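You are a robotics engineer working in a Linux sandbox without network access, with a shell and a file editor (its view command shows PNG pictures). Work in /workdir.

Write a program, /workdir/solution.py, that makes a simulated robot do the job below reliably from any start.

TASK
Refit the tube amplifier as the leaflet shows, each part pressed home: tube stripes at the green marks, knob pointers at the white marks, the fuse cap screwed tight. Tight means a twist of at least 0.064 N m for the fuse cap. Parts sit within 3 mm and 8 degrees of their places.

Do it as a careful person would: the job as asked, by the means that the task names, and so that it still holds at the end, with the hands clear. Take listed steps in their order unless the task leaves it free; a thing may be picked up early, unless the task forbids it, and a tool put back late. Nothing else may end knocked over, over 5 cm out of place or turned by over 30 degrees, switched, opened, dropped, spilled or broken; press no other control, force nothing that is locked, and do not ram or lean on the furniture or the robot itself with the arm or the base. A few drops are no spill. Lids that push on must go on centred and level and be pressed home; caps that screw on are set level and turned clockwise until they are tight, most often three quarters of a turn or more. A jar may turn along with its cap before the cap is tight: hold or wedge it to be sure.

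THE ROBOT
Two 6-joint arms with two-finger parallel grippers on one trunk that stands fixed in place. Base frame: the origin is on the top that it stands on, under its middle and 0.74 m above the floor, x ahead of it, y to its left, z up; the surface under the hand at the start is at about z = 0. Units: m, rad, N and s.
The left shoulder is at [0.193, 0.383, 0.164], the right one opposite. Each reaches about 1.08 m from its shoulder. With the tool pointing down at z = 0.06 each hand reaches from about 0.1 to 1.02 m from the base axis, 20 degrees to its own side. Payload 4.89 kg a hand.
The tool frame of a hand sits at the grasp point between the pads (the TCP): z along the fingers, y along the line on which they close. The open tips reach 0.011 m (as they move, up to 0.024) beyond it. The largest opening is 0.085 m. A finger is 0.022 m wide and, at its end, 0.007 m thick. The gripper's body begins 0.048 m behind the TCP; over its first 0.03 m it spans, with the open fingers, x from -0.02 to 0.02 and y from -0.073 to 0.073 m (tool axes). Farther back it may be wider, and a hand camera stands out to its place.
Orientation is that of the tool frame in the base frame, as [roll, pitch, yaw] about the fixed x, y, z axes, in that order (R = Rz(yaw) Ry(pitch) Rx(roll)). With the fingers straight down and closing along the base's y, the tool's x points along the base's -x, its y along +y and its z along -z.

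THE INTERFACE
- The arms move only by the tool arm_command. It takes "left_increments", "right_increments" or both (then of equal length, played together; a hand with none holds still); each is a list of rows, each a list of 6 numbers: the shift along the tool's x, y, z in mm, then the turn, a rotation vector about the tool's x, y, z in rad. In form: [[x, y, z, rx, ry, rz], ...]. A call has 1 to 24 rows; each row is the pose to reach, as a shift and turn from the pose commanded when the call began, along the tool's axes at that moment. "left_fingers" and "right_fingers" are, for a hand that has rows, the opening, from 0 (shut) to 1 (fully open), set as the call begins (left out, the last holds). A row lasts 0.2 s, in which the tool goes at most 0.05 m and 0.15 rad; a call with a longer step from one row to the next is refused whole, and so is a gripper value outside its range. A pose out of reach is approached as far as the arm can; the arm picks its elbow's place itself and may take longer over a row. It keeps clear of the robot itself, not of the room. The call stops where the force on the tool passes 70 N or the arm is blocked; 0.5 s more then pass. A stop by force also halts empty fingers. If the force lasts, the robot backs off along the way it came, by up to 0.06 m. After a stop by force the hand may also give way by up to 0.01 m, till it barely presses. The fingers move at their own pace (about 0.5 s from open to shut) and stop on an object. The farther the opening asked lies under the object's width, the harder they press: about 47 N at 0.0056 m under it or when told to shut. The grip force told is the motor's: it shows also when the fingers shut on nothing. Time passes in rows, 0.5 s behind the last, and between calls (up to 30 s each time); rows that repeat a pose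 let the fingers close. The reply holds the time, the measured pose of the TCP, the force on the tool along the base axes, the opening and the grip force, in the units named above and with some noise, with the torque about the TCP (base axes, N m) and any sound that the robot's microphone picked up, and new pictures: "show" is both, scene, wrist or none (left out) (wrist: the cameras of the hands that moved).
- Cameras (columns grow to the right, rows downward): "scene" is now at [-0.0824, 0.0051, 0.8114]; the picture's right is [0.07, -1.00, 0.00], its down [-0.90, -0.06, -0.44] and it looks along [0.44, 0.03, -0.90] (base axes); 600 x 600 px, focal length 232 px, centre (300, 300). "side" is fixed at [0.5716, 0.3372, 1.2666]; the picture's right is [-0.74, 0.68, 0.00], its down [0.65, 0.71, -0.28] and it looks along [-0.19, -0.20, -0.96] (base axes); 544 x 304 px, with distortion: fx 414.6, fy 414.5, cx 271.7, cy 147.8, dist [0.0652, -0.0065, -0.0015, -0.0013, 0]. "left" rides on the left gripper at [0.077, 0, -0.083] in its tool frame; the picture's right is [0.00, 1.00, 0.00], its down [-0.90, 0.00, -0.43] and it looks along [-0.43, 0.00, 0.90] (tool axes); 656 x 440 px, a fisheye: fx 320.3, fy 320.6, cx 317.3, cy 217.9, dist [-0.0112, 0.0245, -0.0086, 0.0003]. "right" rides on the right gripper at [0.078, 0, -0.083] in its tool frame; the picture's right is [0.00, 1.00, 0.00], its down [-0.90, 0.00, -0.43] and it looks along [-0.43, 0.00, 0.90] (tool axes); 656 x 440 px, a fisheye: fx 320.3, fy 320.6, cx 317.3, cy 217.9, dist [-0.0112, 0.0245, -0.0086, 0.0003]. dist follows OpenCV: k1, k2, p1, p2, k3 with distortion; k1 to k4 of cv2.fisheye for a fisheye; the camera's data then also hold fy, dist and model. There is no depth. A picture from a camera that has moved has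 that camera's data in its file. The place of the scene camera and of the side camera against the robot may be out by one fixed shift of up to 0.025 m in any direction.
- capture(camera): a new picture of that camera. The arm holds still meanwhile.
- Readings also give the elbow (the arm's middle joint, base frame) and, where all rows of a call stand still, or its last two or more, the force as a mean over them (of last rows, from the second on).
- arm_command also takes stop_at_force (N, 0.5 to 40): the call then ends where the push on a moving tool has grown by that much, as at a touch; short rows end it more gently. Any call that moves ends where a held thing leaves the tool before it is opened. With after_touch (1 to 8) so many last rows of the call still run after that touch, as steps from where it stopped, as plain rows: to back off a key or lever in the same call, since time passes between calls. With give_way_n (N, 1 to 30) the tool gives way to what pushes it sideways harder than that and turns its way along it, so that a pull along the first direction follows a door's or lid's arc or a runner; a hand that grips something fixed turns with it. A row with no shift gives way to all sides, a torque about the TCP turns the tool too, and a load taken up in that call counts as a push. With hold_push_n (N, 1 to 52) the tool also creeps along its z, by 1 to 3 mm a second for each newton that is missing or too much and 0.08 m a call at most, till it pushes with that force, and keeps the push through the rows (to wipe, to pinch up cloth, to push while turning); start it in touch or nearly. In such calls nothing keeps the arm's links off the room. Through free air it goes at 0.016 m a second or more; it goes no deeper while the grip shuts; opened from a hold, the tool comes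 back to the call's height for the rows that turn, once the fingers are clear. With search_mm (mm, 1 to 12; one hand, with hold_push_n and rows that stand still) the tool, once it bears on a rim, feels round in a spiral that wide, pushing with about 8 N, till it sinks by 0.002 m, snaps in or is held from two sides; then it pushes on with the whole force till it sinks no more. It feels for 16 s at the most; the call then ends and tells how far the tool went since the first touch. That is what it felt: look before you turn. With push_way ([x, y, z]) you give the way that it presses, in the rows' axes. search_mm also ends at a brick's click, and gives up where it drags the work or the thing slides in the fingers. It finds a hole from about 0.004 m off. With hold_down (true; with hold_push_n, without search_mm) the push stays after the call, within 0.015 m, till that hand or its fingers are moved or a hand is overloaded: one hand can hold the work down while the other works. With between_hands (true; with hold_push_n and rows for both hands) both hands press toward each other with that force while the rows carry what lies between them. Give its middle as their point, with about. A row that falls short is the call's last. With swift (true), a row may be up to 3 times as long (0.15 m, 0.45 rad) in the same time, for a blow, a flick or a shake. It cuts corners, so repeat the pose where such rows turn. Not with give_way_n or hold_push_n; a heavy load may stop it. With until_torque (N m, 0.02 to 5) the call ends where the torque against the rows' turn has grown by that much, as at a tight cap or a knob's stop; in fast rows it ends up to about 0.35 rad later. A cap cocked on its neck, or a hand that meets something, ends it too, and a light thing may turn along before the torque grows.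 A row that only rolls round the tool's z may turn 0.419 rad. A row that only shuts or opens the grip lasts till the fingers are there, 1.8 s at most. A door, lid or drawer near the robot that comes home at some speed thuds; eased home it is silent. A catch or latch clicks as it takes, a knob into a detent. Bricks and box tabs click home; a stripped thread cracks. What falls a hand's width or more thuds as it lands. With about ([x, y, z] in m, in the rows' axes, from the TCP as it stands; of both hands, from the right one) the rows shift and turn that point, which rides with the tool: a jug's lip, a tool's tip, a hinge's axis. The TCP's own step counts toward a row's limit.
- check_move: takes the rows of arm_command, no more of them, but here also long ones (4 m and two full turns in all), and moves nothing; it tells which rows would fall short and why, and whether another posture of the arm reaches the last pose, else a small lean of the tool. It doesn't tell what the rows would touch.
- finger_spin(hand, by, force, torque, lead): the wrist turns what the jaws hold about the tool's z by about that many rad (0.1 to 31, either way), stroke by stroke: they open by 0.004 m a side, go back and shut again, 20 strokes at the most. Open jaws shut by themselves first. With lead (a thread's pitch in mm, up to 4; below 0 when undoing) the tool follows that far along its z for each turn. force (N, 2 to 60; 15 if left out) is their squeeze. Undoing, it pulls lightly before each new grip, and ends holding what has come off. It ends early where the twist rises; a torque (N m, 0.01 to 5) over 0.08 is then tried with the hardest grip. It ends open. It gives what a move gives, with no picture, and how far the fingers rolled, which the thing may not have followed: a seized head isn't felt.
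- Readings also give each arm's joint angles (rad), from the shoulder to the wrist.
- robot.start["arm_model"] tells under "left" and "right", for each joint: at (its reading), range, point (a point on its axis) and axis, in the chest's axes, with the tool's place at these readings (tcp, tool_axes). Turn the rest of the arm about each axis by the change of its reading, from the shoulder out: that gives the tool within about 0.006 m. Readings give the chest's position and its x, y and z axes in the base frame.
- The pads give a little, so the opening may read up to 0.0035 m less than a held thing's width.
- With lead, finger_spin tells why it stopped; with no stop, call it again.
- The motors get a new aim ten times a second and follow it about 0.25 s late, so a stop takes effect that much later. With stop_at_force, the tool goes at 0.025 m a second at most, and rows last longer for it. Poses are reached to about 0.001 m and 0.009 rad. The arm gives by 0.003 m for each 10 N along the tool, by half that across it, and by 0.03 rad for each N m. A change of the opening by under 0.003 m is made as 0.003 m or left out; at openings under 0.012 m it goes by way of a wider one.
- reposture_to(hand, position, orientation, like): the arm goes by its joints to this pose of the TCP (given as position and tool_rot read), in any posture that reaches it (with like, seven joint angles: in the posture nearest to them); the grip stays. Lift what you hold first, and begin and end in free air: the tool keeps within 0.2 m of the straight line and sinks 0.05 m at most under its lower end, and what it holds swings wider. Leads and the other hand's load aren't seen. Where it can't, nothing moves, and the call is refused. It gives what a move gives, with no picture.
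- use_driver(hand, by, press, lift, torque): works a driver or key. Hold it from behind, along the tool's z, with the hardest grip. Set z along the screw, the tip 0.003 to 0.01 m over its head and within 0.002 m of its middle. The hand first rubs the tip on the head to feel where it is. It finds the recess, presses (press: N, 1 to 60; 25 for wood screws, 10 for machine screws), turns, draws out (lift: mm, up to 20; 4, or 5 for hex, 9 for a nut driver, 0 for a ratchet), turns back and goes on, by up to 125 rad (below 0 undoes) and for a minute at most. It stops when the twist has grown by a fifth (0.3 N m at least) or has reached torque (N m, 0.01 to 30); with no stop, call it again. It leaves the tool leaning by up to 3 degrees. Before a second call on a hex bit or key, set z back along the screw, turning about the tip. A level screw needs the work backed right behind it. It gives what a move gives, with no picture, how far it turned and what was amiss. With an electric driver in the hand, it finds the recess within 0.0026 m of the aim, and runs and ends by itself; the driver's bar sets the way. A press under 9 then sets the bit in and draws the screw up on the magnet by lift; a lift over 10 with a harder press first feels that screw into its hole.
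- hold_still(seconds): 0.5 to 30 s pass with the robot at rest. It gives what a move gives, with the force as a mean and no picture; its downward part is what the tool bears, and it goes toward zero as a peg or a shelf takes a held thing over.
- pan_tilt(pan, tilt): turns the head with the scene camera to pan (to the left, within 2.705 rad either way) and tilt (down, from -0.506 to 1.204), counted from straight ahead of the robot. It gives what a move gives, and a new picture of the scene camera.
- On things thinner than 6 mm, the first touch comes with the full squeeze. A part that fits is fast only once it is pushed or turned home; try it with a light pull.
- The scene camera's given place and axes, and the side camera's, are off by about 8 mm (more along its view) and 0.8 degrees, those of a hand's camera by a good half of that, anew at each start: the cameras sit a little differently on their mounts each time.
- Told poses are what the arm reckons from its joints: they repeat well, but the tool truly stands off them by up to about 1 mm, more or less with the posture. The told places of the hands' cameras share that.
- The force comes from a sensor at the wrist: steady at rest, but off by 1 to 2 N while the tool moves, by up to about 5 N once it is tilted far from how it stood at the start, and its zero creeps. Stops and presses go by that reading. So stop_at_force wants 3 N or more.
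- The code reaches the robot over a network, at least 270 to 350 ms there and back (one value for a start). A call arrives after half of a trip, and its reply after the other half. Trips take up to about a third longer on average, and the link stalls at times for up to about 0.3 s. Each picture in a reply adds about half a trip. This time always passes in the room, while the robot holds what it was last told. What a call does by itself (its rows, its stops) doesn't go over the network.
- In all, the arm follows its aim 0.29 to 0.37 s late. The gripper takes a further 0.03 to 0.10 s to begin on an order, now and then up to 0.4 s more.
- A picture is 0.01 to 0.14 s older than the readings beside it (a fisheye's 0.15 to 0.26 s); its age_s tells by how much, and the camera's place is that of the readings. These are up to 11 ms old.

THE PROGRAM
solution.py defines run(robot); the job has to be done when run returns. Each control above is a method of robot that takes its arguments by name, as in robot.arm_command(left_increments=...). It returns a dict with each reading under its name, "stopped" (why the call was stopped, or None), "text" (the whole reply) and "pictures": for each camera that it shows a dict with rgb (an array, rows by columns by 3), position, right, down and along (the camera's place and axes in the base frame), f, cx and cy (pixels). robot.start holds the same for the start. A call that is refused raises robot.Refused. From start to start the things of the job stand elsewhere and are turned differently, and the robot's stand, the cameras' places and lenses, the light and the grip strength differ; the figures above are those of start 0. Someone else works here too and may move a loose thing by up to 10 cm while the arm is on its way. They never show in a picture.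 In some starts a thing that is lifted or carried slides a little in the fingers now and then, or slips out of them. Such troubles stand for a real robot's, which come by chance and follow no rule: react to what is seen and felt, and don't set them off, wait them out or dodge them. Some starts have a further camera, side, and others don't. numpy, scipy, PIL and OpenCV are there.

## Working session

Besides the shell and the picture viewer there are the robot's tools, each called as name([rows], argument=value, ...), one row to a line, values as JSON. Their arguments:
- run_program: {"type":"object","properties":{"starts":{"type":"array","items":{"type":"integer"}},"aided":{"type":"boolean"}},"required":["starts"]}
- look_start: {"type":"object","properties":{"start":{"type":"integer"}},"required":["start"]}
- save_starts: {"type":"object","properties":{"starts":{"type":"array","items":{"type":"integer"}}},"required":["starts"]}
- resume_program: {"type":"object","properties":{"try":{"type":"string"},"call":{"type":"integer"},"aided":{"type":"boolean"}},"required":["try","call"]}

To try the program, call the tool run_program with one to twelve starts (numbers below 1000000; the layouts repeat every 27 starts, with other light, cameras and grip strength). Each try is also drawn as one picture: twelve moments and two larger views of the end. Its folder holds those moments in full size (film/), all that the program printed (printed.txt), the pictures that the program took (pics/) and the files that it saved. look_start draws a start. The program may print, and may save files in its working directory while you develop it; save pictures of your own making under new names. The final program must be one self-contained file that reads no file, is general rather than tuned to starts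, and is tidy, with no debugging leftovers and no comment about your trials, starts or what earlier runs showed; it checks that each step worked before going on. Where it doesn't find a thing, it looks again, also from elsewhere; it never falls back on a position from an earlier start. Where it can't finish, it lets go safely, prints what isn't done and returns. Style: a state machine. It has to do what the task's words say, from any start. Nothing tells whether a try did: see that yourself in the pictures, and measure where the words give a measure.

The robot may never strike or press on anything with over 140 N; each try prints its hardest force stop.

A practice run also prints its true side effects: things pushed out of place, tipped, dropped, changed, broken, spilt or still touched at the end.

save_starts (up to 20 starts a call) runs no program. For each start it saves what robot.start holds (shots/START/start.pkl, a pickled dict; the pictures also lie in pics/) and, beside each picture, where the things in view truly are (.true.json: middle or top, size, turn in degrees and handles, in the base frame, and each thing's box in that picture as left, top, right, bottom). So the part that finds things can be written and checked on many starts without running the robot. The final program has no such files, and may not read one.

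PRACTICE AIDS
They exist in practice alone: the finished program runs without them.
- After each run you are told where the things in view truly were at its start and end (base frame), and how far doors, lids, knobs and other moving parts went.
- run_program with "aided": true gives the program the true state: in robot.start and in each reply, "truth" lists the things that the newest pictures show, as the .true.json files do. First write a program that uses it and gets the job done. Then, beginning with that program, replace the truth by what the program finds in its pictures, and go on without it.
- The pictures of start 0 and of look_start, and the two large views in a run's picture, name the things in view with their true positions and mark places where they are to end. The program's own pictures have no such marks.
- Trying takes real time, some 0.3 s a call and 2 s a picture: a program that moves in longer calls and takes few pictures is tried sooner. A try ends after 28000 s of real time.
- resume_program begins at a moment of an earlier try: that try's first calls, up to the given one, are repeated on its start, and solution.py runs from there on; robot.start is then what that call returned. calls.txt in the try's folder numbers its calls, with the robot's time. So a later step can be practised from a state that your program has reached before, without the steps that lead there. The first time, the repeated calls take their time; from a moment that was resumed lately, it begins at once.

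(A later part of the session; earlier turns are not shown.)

```bash
cd /workdir && ls -la . src dev && wc -l src/*.py
```

```text
.:
total 68
drwxr-xr-x 10 agent agent  4096 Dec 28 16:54 .
drwxr-xr-x 22 root  root   4096 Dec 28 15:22 ..
-rw-r--r--  1 agent agent    47 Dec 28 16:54 .gitignore
drwxr-xr-x  2 agent agent  4096 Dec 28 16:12 __pycache__
drwxr-xr-x  3 agent agent  4096 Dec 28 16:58 dev
drwxr-xr-x  2 agent agent  4096 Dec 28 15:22 pics
drwxr-xr-x 27 agent agent  4096 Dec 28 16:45 runs
drwxr-xr-x 29 agent agent  4096 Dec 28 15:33 shots
-rw-r--r--  1 agent agent 18152 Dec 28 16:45 solution.py
drwxr-xr-x  2 agent agent  4096 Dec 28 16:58 src
drwxr-xr-x  3 agent agent  4096 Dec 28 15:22 start0
drwxr-xr-x  2 agent agent  4096 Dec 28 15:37 v

dev:
total 136
drwxr-xr-x  3 agent agent 4096 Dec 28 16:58 .
drwxr-xr-x 10 agent agent 4096 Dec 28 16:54 ..
-rw-r--r--  1 agent agent 2192 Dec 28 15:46 amp_views.py
-rw-r--r--  1 agent agent 1373 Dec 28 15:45 ampfit.pkl
-rw-r--r--  1 agent agent 1197 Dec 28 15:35 base0.py
drwxr-xr-x  2 agent agent 4096 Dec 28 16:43 cache
-rw-r--r--  1 agent agent 1439 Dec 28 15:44 cam0.py
-rw-r--r--  1 agent agent 1856 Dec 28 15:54 e1.py
-rw-r--r--  1 agent agent 3990 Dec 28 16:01 e2.py
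-rw-r--r--  1 agent agent 6268 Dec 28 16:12 e3.py
-rw-r--r--  1 agent agent 5756 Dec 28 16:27 e4.py
-rw-r--r--  1 agent agent 3537 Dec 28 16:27 e4x.py
-rw-r--r--  1 agent agent  675 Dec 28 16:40 e5.py
-rw-r--r--  1 agent agent 1541 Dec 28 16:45 e6.py
-rw-r--r--  1 agent agent 3600 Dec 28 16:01 exp_base.py
-rw-r--r--  1 agent agent 2501 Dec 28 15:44 fit_amp.py
-rw-r--r--  1 agent agent  898 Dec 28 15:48 jm0.py
-rw-r--r--  1 agent agent 1397 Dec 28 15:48 kin0.py
-rw-r--r--  1 agent agent 2559 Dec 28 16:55 lib.py
-rwxr-xr-x  1 agent agent  129 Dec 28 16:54 mk.sh
-rw-r--r--  1 agent agent  434 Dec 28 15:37 mont.py
-rw-r--r--  1 agent agent  423 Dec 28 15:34 montage.py
-rw-r--r--  1 agent agent  298 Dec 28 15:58 sh.py
-rw-r--r--  1 agent agent  644 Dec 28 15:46 t1.py
-rw-r--r--  1 agent agent  432 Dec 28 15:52 t2.py
-rw-r--r--  1 agent agent  968 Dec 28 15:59 t3.py
-rw-r--r--  1 agent agent 1667 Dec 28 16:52 t4.py
-rw-r--r--  1 agent agent  952 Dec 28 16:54 t5.py
-rw-r--r--  1 agent agent 3380 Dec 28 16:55 t6.py
-rw-r--r--  1 agent agent 1194 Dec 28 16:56 t7.py
-rw-r--r--  1 agent agent  537 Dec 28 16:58 t8.py
-rw-r--r--  1 agent agent 1598 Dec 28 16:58 t9.py

src:
total 72
drwxr-xr-x  2 agent agent 4096 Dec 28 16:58 .
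drwxr-xr-x 10 agent agent 4096 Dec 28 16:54 ..
-rw-r--r--  1 agent agent 5868 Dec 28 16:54 a_geometry.py
-rw-r--r--  1 agent agent 4376 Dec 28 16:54 b_solids.py
-rw-r--r--  1 agent agent 3420 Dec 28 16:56 c_parts.py
-rw-r--r--  1 agent agent 6442 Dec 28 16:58 d_camera.py
-rw-r--r--  1 agent agent 4243 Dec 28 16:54 e_amp.py
-rw-r--r--  1 agent agent 8721 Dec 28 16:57 f_fit.py
-rw-r--r--  1 agent agent 4839 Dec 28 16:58 g_find.py
-rw-r--r--  1 agent agent 5083 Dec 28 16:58 h_bench.py
  144 src/a_geometry.py
   98 src/b_solids.py
   76 src/c_parts.py
  144 src/d_camera.py
   85 src/e_amp.py
  151 src/f_fit.py
   89 src/g_find.py
   85 src/h_bench.py
  872 total
```

```bash
cd /workdir && cat src/a_geometry.py src/b_solids.py src/c_parts.py
```

```text
"""Refit the tube amplifier in the order of its leaflet.

The hand cameras are calibrated on the amplifier's sockets and survey the table.  A state machine then
takes each part in turn: it looks at it from close by, grips it, passes a lying part to the other hand
so that it hangs upright, measures how it sits in the fingers, presses it home and checks the result.
All lengths are in metres and all angles in radians, in the base frame unless said otherwise.
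"""
from dataclasses import dataclass, field, replace
from functools import cached_property, lru_cache
from itertools import product

import cv2
import numpy as np
from scipy import ndimage
from scipy.optimize import least_squares
from scipy.spatial.transform import Rotation

MM = 0.001
X, Y, Z = np.eye(3)
DOWN = np.diag([-1.0, 1.0, -1.0])
HANDS = ("left", "right")


# ---------------------------------------------------------------- geometry

def turn(axis, angle):
    return Rotation.from_rotvec(np.asarray(axis) * angle).as_matrix()


def rotvec(matrix):
    return Rotation.from_matrix(matrix).as_rotvec()


def unit(vector):
    return vector / np.linalg.norm(vector, axis=-1, keepdims=True)


def wrap(angle):
    return (angle + np.pi) % (2 * np.pi) - np.pi


def level(angle):
    """The level unit vector(s) with this heading."""
    return np.stack([np.cos(angle), np.sin(angle), np.zeros_like(angle)], -1)


def heading(vector):
    return np.arctan2(vector[..., 1], vector[..., 0])


def at_height(point, z):
    return np.array([point[0], point[1], z])


def gap(a, b):
    """The distance of two points, seen from above."""
    return np.hypot(a[0] - b[0], a[1] - b[1])


def facing(angle, tilt=0.0):
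    """Fingers down and the camera looking toward this heading; a positive tilt makes it look steeper."""
    return turn(Z, angle) @ turn(Y, tilt) @ DOWN


def frame_about(axis, toward=X):
    """Axes whose z is this axis and whose x leans toward the given direction."""
    z = unit(axis)
    y = unit(np.cross(z, toward + 1e-4 * Y))
    return np.stack([np.cross(y, z), y, z], -1)


def grid(middle, across, along, half_across, half_along, step):
    """The points of a plane, one per pixel: columns run across, rows along."""
    a = np.arange(-round(half_across / step), round(half_across / step) + 1) * step
    b = np.arange(-round(half_along / step), round(half_along / step) + 1) * step
    return middle + a[None, :, None] * across + b[:, None, None] * along


def peak(values):
    """The index of the largest value, refined by a parabola along each axis, and that value."""
    index = np.array(np.unravel_index(np.argmax(values), values.shape))
    fine = index.astype(float)
    top = values[tuple(index)]
    for axis, step in enumerate(np.eye(values.ndim, dtype=int)):
        if 0 < index[axis] < values.shape[axis] - 1:
            before, after = values[tuple(index - step)], values[tuple(index + step)]
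            fine[axis] += 0.5 * (before - after) / min(before - 2 * top + after, -1e-12)
    return fine, float(top)


# ---------------------------------------------------------------- the arms

SHOULDER = np.array([0.06, -0.42, 0.164])
UPPER_ARM, FOREARM, WRIST_SIDE, WRIST_LINK, WRIST_TO_TCP = 0.425, 0.392, 0.134, 0.1, 0.242
JOINT_RANGE = np.array([[-2.9, 2.9], [-1.6, 1.9], [0.25, 2.82], [-1.1, 4.7], [0.35, 2.79], [-3.02, 3.02]])
MIRROR = {"right": np.array([1.0, 1.0, 1.0]), "left": np.array([1.0, -1.0, 1.0])}


def other(hand):
    return "left" if hand == "right" else "right"


def forward(hand, joints):
    """For rows of joint angles: the TCPs, the tool axes and the links as (start, end, radius)."""
    q = np.atleast_2d(joints).T[:, :, None]
    out, side = level(q[0, :, 0]), level(q[0, :, 0] + np.pi / 2)
    elbow = SHOULDER + UPPER_ARM * (np.sin(q[1]) * out + np.cos(q[1]) * Z)
    wrist = elbow + FOREARM * (np.sin(q[1] + q[2]) * out + np.cos(q[1] + q[2]) * Z)
    pitch = q[1] + q[2] - q[3]
    link = np.cos(pitch) * out - np.sin(pitch) * Z
    z = np.cos(q[4]) * side - np.sin(q[4]) * (np.cos(pitch) * Z + np.sin(pitch) * out)
    x = -np.cos(q[5]) * link - np.sin(q[5]) * np.cross(z, link)
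    bend = wrist + WRIST_SIDE * side
    last = bend + WRIST_LINK * link
    lump = SHOULDER + 0.138 * side
    links = [(lump, elbow + 0.138 * side, 0.058), (elbow + 0.14 * side, elbow, 0.062), (elbow, wrist, 0.046),
             (wrist, bend, 0.046), (bend - 0.015 * link, last, 0.046), (last - 0.015 * z, last + 0.125 * z, 0.044),
             (SHOULDER + 0 * side, lump, 0.068), (SHOULDER + 0 * side, SHOULDER - 0.15 * Z + 0 * side, 0.07)]
    m = MIRROR[hand]
    axes = np.stack([x, np.cross(z, x), z], -1) * np.outer(m, m)
    return (last + WRIST_TO_TCP * z) * m, axes, [(a * m, b * m, r) for a, b, r in links]


def inverse(hand, position, axes):
    """The joint angles, elbow up, that give this tool pose, or None."""
    m = MIRROR[hand]
    x, _, z = (axes * np.outer(m, m)).T
    last = position * m - WRIST_TO_TCP * z - SHOULDER
    distance = np.hypot(last[0], last[1])
    if distance < WRIST_SIDE + 0.02:
        return None
    pan = heading(last) - np.arcsin(WRIST_SIDE / distance)
    out, side = level(pan), level(pan + np.pi / 2)
    pitch = np.arctan2(-z @ out, -z[2])
    link = np.cos(pitch) * out - np.sin(pitch) * Z
    wrist = last - WRIST_LINK * link
    cosine = ((wrist @ out) ** 2 + wrist[2] ** 2 - UPPER_ARM ** 2 - FOREARM ** 2) / (2 * UPPER_ARM * FOREARM)
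    if abs(cosine) > 1:
        return None
    elbow = np.arccos(cosine)
    lift = np.arctan2(wrist @ out, wrist[2]) - np.arctan2(FOREARM * np.sin(elbow), UPPER_ARM + FOREARM * cosine)
    joints = np.array([pan, lift, elbow, lift + elbow - pitch, np.arccos(np.clip(z @ side, -1, 1)),
                       np.arctan2(-x @ np.cross(z, link), -x @ link)])
    return joints if np.all((joints >= JOINT_RANGE[:, 0]) & (joints <= JOINT_RANGE[:, 1])) else None


# ---------------------------------------------------------------- solids

@dataclass
class Frame:
    """Where a thing stands on the table: its origin and its heading."""
    origin: np.ndarray
    angle: float

    def __call__(self, local):
        return self.origin + np.asarray(local, float) @ turn(Z, self.angle).T

    def local(self, points):
        return (points - self.origin) @ turn(Z, self.angle)

    def box(self, low, high):
        """The box between two corners that are given in this frame, in mm."""
        low, high = np.array(low) * MM, np.array(high) * MM
        return Box(self((low + high) / 2), turn(Z, self.angle), np.abs(high - low) / 2)


@dataclass
class Box:
    middle: np.ndarray
    axes: np.ndarray
    half: np.ndarray

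    def distance(self, points):
        beyond = np.abs((points - self.middle) @ self.axes) - self.half
        return np.linalg.norm(np.maximum(beyond, 0), axis=-1) + np.minimum(beyond.max(-1), 0)

    def skin(self):
        corners = np.stack(np.meshgrid(*[np.linspace(-1, 1, 5)] * 3), -1).reshape(-1, 3)
        return self.middle + (corners * self.half) @ self.axes.T


@dataclass
class Cylinder:
    start: np.ndarray
    end: np.ndarray
    radius: float

    def distance(self, points):
        axis, offset = unit(self.end - self.start), points - (self.start + self.end) / 2
        along = offset @ axis
        out = np.linalg.norm(offset - along[..., None] * axis, axis=-1) - self.radius
        past = np.abs(along) - np.linalg.norm(self.end - self.start) / 2
        return np.hypot(np.maximum(out, 0), np.maximum(past, 0)) + np.minimum(np.maximum(out, past), 0)

    def skin(self, rings=6):
        circle = level(np.linspace(0, 2 * np.pi, 12, endpoint=False)) @ frame_about(self.end - self.start).T
        return (np.linspace(self.start, self.end, rings)[:, None] + self.radius * circle).reshape(-1, 3)


def link_solids(hand, joints):
    """The links of an arm as cylinders that reach over their joints."""
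    links = [(a[0], b[0], radius, unit(b[0] - a[0]) * radius) for a, b, radius in forward(hand, joints)[2]]
    return [Cylinder(a - over, b + over, radius) for a, b, radius, over in links]


POST = [Cylinder(-0.01 * Z, 0.03 * Z, 0.055), Cylinder(np.array([0, 0, 0.0]), np.array([-0.08, 0, 0.9]), 0.04)]


def finger_reach(width):
    """How far the finger tips reach beyond the TCP at this opening."""
    return np.interp(width, [0.0, 0.02, 0.04, 0.06, 0.085], [0.0235, 0.0235, 0.0225, 0.019, 0.011])


def hand_blocks(width):
    """The gripper as flat blocks in tool axes: for each the corners (y, z) of its side and its range of x, in mm."""
    inner, tip = width / 2 / MM, finger_reach(width) / MM
    finger = [([(inner, tip), (inner + 7, tip), (inner + 7, tip - 5), (inner, tip - 5)], (-11, 11)),
              ([(inner, tip - 5), (inner + 13, tip - 6), (inner + 16, tip - 36), (inner, tip - 38)], (-11, 11)),
              ([(inner + 4, tip - 38), (inner + 24, tip - 37), (inner + 31, tip - 46), (inner + 4, tip - 52)], (-19, 19)),
              ([(inner + 4, tip - 52), (inner + 31, tip - 46), (71, -72), (20, -62)], (-19, 19)),
              ([(20, -62), (71, -72), (71, -92), (20, -92)], (-20, 20))]
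    mirrored = [([(-y, z) for y, z in corners], span) for corners, span in finger]
    body = [([(-25, -48), (25, -48), (25, -80), (-25, -80)], (-20, 20)),
            ([(-39, -80), (39, -80), (39, -130), (-39, -130)], (-30, 39)),
            ([(-18, -81), (18, -81), (18, -125), (-18, -125)], (-57, -30)),
            ([(-24, -80), (24, -80), (24, -125), (-24, -125)], (39, 102))]
    return finger + mirrored + body


def block_points(corners, span, pitch):
    """Points all through a block, about a pitch apart."""
    a, b, c, d = np.array(corners, float)
    count = lambda *lengths: int(np.ceil(max(lengths) / pitch)) + 1
    u = np.linspace(0, 1, count(np.linalg.norm(b - a), np.linalg.norm(c - d)))[:, None, None]
    v = np.linspace(0, 1, count(np.linalg.norm(d - a), np.linalg.norm(c - b)))[None, :, None]
    side = ((a + u * (b - a)) * (1 - v) + (d + u * (c - d)) * v).reshape(-1, 2)
    return np.array([(x, y, z) for x in np.linspace(*span, count(span[1] - span[0])) for y, z in side]) * MM


@lru_cache(maxsize=None)
def hand_points(width_mm, pitch):
    return np.vstack([block_points(corners, span, pitch) for corners, span in hand_blocks(width_mm * MM)])


# ---------------------------------------------------------------- the parts

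class Shape:
    """A body of revolution.  Its outline runs from foot to top as (height, radius, colour from there on), in mm."""

    def __init__(self, outline, mark=None):
        self.length = outline[-1][0] * MM
        self.heights = np.array([row[0] for row in outline]) * MM - self.length / 2
        self.radii = np.array([row[1] for row in outline]) * MM
        self.colours = [row[2] for row in outline[:-1]]
        self.radius = self.radii.max()
        self.mark = mark

    def radius_at(self, height):
        return np.interp(height, self.heights, self.radii, left=0.0, right=0.0)

    def support(self, rise):
        """The height of the middle over what the part rests on, when its axis rises by this angle."""
        rise = np.asarray(rise)[..., None]
        return (self.radii * np.abs(np.cos(rise)) - self.heights * np.sin(rise)).max(-1)

    @property
    def resting_rise(self):
        rises = np.radians(np.arange(-10, 10, 0.25))
        return rises[np.argmin(self.support(rises))]


def tube(colour, base, base_radius, glass, length):
    pins = [(0, 0, None), (0, 4, None), (2, 10, None), (14, 10, colour), (14, base_radius, colour)]
    bulb = [(height, radius, "glass") for height, radius in [(base, base_radius)] + glass[:-1]]
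    return Shape(pins + bulb + [(*glass[-1], "dome"), (length - 1.5, 7.5, "dome"), (length, 0, None)], (16, base - 2))


SHAPES = {
    "brown tube": tube("brown", 34.5, 16.3, [(35.5, 14.8), (65, 21), (76, 21.8), (93, 16.3), (107.5, 14.5)], 118),
    "black tube": tube("black", 31, 15.6, [(32, 15), (87.5, 14.9)], 98),
    "red tube": tube("red", 27.5, 14.2, [(28.5, 13.3), (62.5, 12.9)], 72),
    "capacitor": Shape([(0, 0, "blue"), (0, 14.3, "blue"), (60, 14.3, "blue"), (60, 0, None)]),
    "shield can": Shape([(0, 0, "metal"), (0, 19, "metal"), (81.5, 19, "metal"), (81.5, 0, None)]),
    "fuse": Shape([(0, 0, "metal"), (0, 3.1, "metal"), (32, 3.1, "metal"), (32, 0, None)]),
    "fuse cap": Shape([(0, 0, "black"), (0, 10.4, "black"), (26, 10.4, "black"), (26, 5.3, "red"), (26, 0, None)]),
    "knob": Shape([(0, 0, "cream"), (0, 14.1, "cream"), (1.5, 14.1, "cream"), (3, 11, "cream"), (19, 10.6, "cream"), (19, 0, None)]),
}


@dataclass(eq=False)
class Part:
    """A part with its middle, its axis from foot to top and, once seen, the way that its stripe or pointer faces."""
    kind: str
    middle: np.ndarray
    axis: np.ndarray
    mark: np.ndarray = None
    score: float = 0.0

    @property
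    def shape(self):
        return SHAPES[self.kind]

    def at(self, height):
        """The point of the axis at this height over the foot."""
        return self.middle + (height - self.shape.length / 2) * self.axis

    def moved(self, position, axes):
        """The part in the base frame, when it is given in a tool's frame that has this pose."""
        return replace(self, middle=position + axes @ self.middle, axis=axes @ self.axis,
                       mark=None if self.mark is None else axes @ self.mark)

    def relative(self, position, axes):
        return self.moved(-axes.T @ position, axes.T)

    def solids(self):
        s = self.shape
        return [Cylinder(self.middle + a * self.axis, self.middle + b * self.axis, max(r, t))
                for a, b, r, t in zip(s.heights, s.heights[1:], s.radii, s.radii[1:]) if b - a > 2.5 * MM]
```

```bash
cd /workdir && cat src/d_camera.py src/e_amp.py
```

```text
# ---------------------------------------------------------------- hand cameras

CAMERA_PLACE = np.array([0.0775, 0.0, -0.083])
CAMERA_AXES = Rotation.from_euler("xyz", [-0.4445, 0.0, np.pi / 2]).as_matrix()

# A tint is the logarithm of red over green, blue over green and green, each less that of the bare table.
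# Every colour has its usual tint and the spread around it.
COLOURS = {
    "table": ((0.0, 0.0, -0.1), (0.04, 0.04, 0.55)),
    "wood": ((0.05, -0.2, 0.45), (0.07, 0.07, 0.45)),
    "glass": ((-0.14, 0.11, 0.0), (0.06, 0.06, 0.4)),
    "dome": ((-0.17, 0.12, -0.2), (0.08, 0.09, 0.6)),
    "metal": ((-0.19, 0.15, 0.45), (0.08, 0.08, 0.55)),
    "black": ((-0.09, 0.11, -0.65), (0.08, 0.09, 0.27)),
    "brown": ((0.27, -0.13, -0.25), (0.12, 0.12, 0.4)),
    "red": ((0.75, 0.0, -0.4), (0.25, 0.2, 0.6)),
    "blue": ((-0.42, 0.65, -0.1), (0.17, 0.17, 0.6)),
    "cream": ((-0.15, -0.01, 0.6), (0.06, 0.08, 0.4)),
    "paper": ((-0.2, 0.1, 0.85), (0.07, 0.09, 0.25)),
}


@dataclass
class Camera:
    """What is known of a hand's camera: its shift and turn from the nominal seat, and how it sees the table."""
    mount: np.ndarray = field(default_factory=lambda: np.zeros(6))
    table_tint: np.ndarray = field(default_factory=lambda: np.zeros(3, np.float32))


class View:
    """One picture of a hand's fisheye camera, with the state of the robot that took it."""

    def __init__(self, camera, picture, tcp, width, robot_solids):
        self.camera, self.width, self.robot_solids = camera, width, robot_solids
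        self.rgb = np.asarray(picture["rgb"])
        self.focal = np.array([picture["f"], picture["fy"]])
        self.centre = np.array([picture["cx"], picture["cy"]])
        self.distortion = np.r_[np.asarray(picture["dist"])[::-1], 1.0]
        u, _, vt = np.linalg.svd(np.array([picture["right"], picture["down"], picture["along"]]).T)
        self.tcp, self.tool = np.asarray(tcp, float), u @ vt @ CAMERA_AXES.T
        self.likenesses = {}
        self.set_mount(camera.mount)

    def set_mount(self, mount):
        self.place = self.tcp + self.tool @ (CAMERA_PLACE + mount[:3])
        self.axes = self.tool @ Rotation.from_rotvec(mount[3:]).as_matrix() @ CAMERA_AXES

    def pixel(self, points):
        local = (points - self.place) @ self.axes
        radius = np.hypot(local[..., 0], local[..., 1]) + 1e-12
        angle = np.arctan2(radius, local[..., 2])
        bent = angle * np.polyval(self.distortion, np.minimum(angle, 1.3) ** 2)
        return local[..., :2] * (bent / radius)[..., None] * self.focal + self.centre

    def ray(self, pixels):
        offset = (np.asarray(pixels, float) - self.centre) / self.focal
        bent = angle = np.linalg.norm(offset, axis=-1) + 1e-12
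        for _ in range(5):
            angle = bent / np.polyval(self.distortion, angle ** 2)
        local = np.concatenate([offset * (np.sin(angle) / bent)[..., None], np.cos(angle)[..., None]], -1)
        return local @ self.axes.T

    def on_level(self, pixels, z):
        rays = self.ray(pixels)
        return self.place + rays * ((z - self.place[2]) / np.minimum(rays[..., 2], -1e-6))[..., None]

    @staticmethod
    def read(image, pixels):
        """The values of an image at these pixels; zero outside it."""
        flat = pixels.astype(np.float32).reshape(-1, 2)
        values = cv2.remap(image, np.resize(flat, (len(flat) // 1024 + 1, 1024, 2)), None, cv2.INTER_LINEAR)
        return values.reshape(-1, *image.shape[2:])[:len(flat)].reshape(pixels.shape[:-1] + image.shape[2:])

    def sample(self, image, points):
        return self.read(image, self.pixel(points))

    def shows(self, points):
        return self.sample(self.open_pixels, points) > 0.99

    def without(self, mask, bodies):
        """A mask, cleared where these convex bodies appear; each is given by points on it."""
        mask = mask.copy()
        for points in bodies:
            ahead = points[unit(points - self.place) @ self.axes[:, 2] > 0.2]
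            if len(ahead) > 2:
                cv2.fillConvexPoly(mask, cv2.convexHull(np.round(self.pixel(ahead)).astype(np.int32)), 0.0)
        return mask

    @cached_property
    def open_pixels(self):
        """One where the picture shows the room, zero where it shows the robot or the lens's rim."""
        lens = np.zeros(self.rgb.shape[:2], np.float32)
        cv2.circle(lens, tuple(self.centre.astype(int).tolist()), int(1.02 * self.focal[0]), 1.0, -1)
        fingers = [self.tcp + block_points(*block, 12) @ self.tool.T for block in hand_blocks(self.width)[:11]]
        return cv2.erode(self.without(lens, fingers + [solid.skin() for solid in self.robot_solids]), np.ones((3, 3)))

    @cached_property
    def grey(self):
        return self.rgb.mean(2, dtype=np.float32)

    @property
    def raw_tint(self):
        red, green, blue = np.moveaxis(np.log(cv2.GaussianBlur(self.rgb.astype(np.float32), (0, 0), 0.6) + 4), 2, 0)
        return np.dstack([red - green, blue - green, green])

    @cached_property
    def tint(self):
        return self.raw_tint - self.camera.table_tint

    def nearness(self, colour):
        usual, spread = np.array(COLOURS[colour], np.float32)
        return np.exp(-0.5 * (((self.tint - usual) / spread) ** 2).sum(-1))

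    @cached_property
    def ground(self):
        """For each pixel, how near it is to the colour of the table or of the rack."""
        return self.nearness("table") + self.nearness("wood")

    def likeness(self, colour):
        """For each pixel, from 0 to 1, how much more it looks like this colour than like the ground."""
        if colour not in self.likenesses:
            near = self.nearness(colour)
            self.likenesses[colour] = near / (self.ground + 0.08 + (0 if colour in ("table", "wood") else near))
        return self.likenesses[colour]


TABLE = Frame(np.zeros(3), 0.0).box((-20, -700, -50), (740, 700, 0))


def table_points(z, step):
    return grid(at_height(TABLE.middle, z), X, Y, TABLE.half[0], TABLE.half[1], step)


def table_tint(views):
    """The commonest brownish tint on the table top."""
    points = table_points(0.0, 0.01)
    tints = np.vstack([view.sample(view.raw_tint, points[view.shows(points)]) for view in views])
    tints = tints[(tints[:, 0] > 0.04) & (tints[:, 1] < -0.02)]
    usual = np.median(tints, 0)
    for _ in range(3):
        usual = np.median(tints[np.abs(tints - usual)[:, :2].max(1) < 0.05], 0)
    return usual


# ---------------------------------------------------------------- the amplifier

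DECK_Z, SOCKET_Z, CLAMP_Z, SHAFT_Z, HOLDER_Z = 0.057, 0.071, 0.067, 0.073, 0.077
SEATS = {
    "brown tube": [(68, 0)],
    "capacitor": [(74, 58), (74, -58)],
    "black tube": [(0, 116), (0, 48), (0, -48), (0, -116)],
    "red tube": [(-50, 82), (-50, 0), (-50, -82)],
    "shield can": [(-50, 82), (-50, 0), (-50, -82)],
    "fuse": [(-50, -145)],
    "fuse cap": [(-50, -145)],
    "knob": [(-98, 123), (-98, 41), (-98, -41), (-98, -123)],
}
TUBES = ("brown tube", "black tube", "red tube")
SOCKETS = np.array([(x * MM, y * MM, SOCKET_Z) for kind in TUBES for x, y in SEATS[kind]])


def find_amplifier(view):
    """A first guess of the amplifier's frame, from the pattern of its eight white sockets."""
    step = 2 * MM
    points = grid(at_height(view.tcp, SOCKET_Z), X, Y, 0.3, 0.36, step)
    light = np.log(view.sample(view.rgb[..., 1], points) + 8)
    discs = (cv2.GaussianBlur(light, (0, 0), 4) - cv2.GaussianBlur(light, (0, 0), 11)) * view.shows(points)
    discs = np.clip(discs, -0.3, 0.3).astype(np.float32)
    best = (-np.inf, None)
    for angle in np.radians(np.arange(-60, 61, 1.5)):
        shifts = Frame(np.zeros(3), angle)(SOCKETS)[:, :2] / step
        total = sum(cv2.warpAffine(discs, np.array([[1, 0, -u], [0, 1, -v]]), discs.shape[::-1]) for u, v in shifts)
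        row, column = np.unravel_index(total.argmax(), total.shape)
        if total[row, column] > best[0]:
            best = (total[row, column], Frame(at_height(points[row, column], 0.0), angle))
    return best[1]


def find_socket(view, guess, angle, reach):
    """The pixel of a socket's middle, from its ring of eight pin holes, or None."""
    step, half = 0.4 * MM, 12 * MM
    across, along = level(angle), level(angle + np.pi / 2)
    points = grid(guess, across, along, half + reach, half + reach, step)
    if not view.shows(guess + 12 * MM * np.array([X, Y, -X, -Y])).all():
        return None
    patch = grid(np.zeros(3), X, Y, half, half, step)
    holes = 8.75 * MM * level(np.radians(22.5 + 45 * np.arange(8)))
    template = -sum(np.exp(-((patch - hole) ** 2).sum(-1) / (2 * (1.15 * MM) ** 2)) for hole in holes)
    ring = np.abs(np.linalg.norm(patch, axis=-1) - 9 * MM) < 2.5 * MM
    match = cv2.matchTemplate(view.sample(view.grey, points), template.astype(np.float32), cv2.TM_CCOEFF_NORMED,
                              mask=ring.astype(np.float32))
    index, score = peak(np.nan_to_num(match, nan=0.0, posinf=0.0, neginf=0.0))
    offset = (index - (np.array(match.shape) - 1) / 2) * step
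    if score < 0.75 or np.abs(offset).max() > reach - step:
        return None
    return view.pixel(guess + offset[1] * across + offset[0] * along)


def calibrate(views, amplifier):
    """Fit a camera's mount and the amplifier's frame to the sockets in its views.

    Returns the mount, the frame, the number of sightings and their scatter in pixels."""
    def unpack(values):
        for view in views:
            view.set_mount(values[:6])
        return Frame(values[6:9].copy(), values[9])

    def errors(values):
        sockets = unpack(values)(SOCKETS)
        misses = [views[n].pixel(sockets[k]) - pixels for n, (k, pixels) in sightings.items()]
        prior = np.r_[values[:3] / 0.02, values[3:6] / 0.03, values[8] / 0.004]
        return np.r_[np.concatenate(misses).ravel(), prior]

    values = np.r_[np.zeros(6), amplifier.origin, amplifier.angle]
    for reach in (22 * MM, 6 * MM, 2.4 * MM):
        frame, sightings = unpack(values), {}
        for n, view in enumerate(views):
            found = [(k, find_socket(view, socket, frame.angle, reach)) for k, socket in enumerate(frame(SOCKETS))]
            found = [(k, pixel) for k, pixel in found if pixel is not None]
            if found:
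                sightings[n] = ([k for k, _ in found], np.array([pixel for _, pixel in found]))
        count = sum(len(k) for k, _ in sightings.values())
        if count < 6:
            return np.zeros(6), amplifier, count, np.inf
        fit = least_squares(errors, values, loss="soft_l1", f_scale=0.4, x_scale=MM)
        values = fit.x
    return values[:6], unpack(values), count, float(np.sqrt(np.mean(fit.fun[:-7] ** 2)))
```

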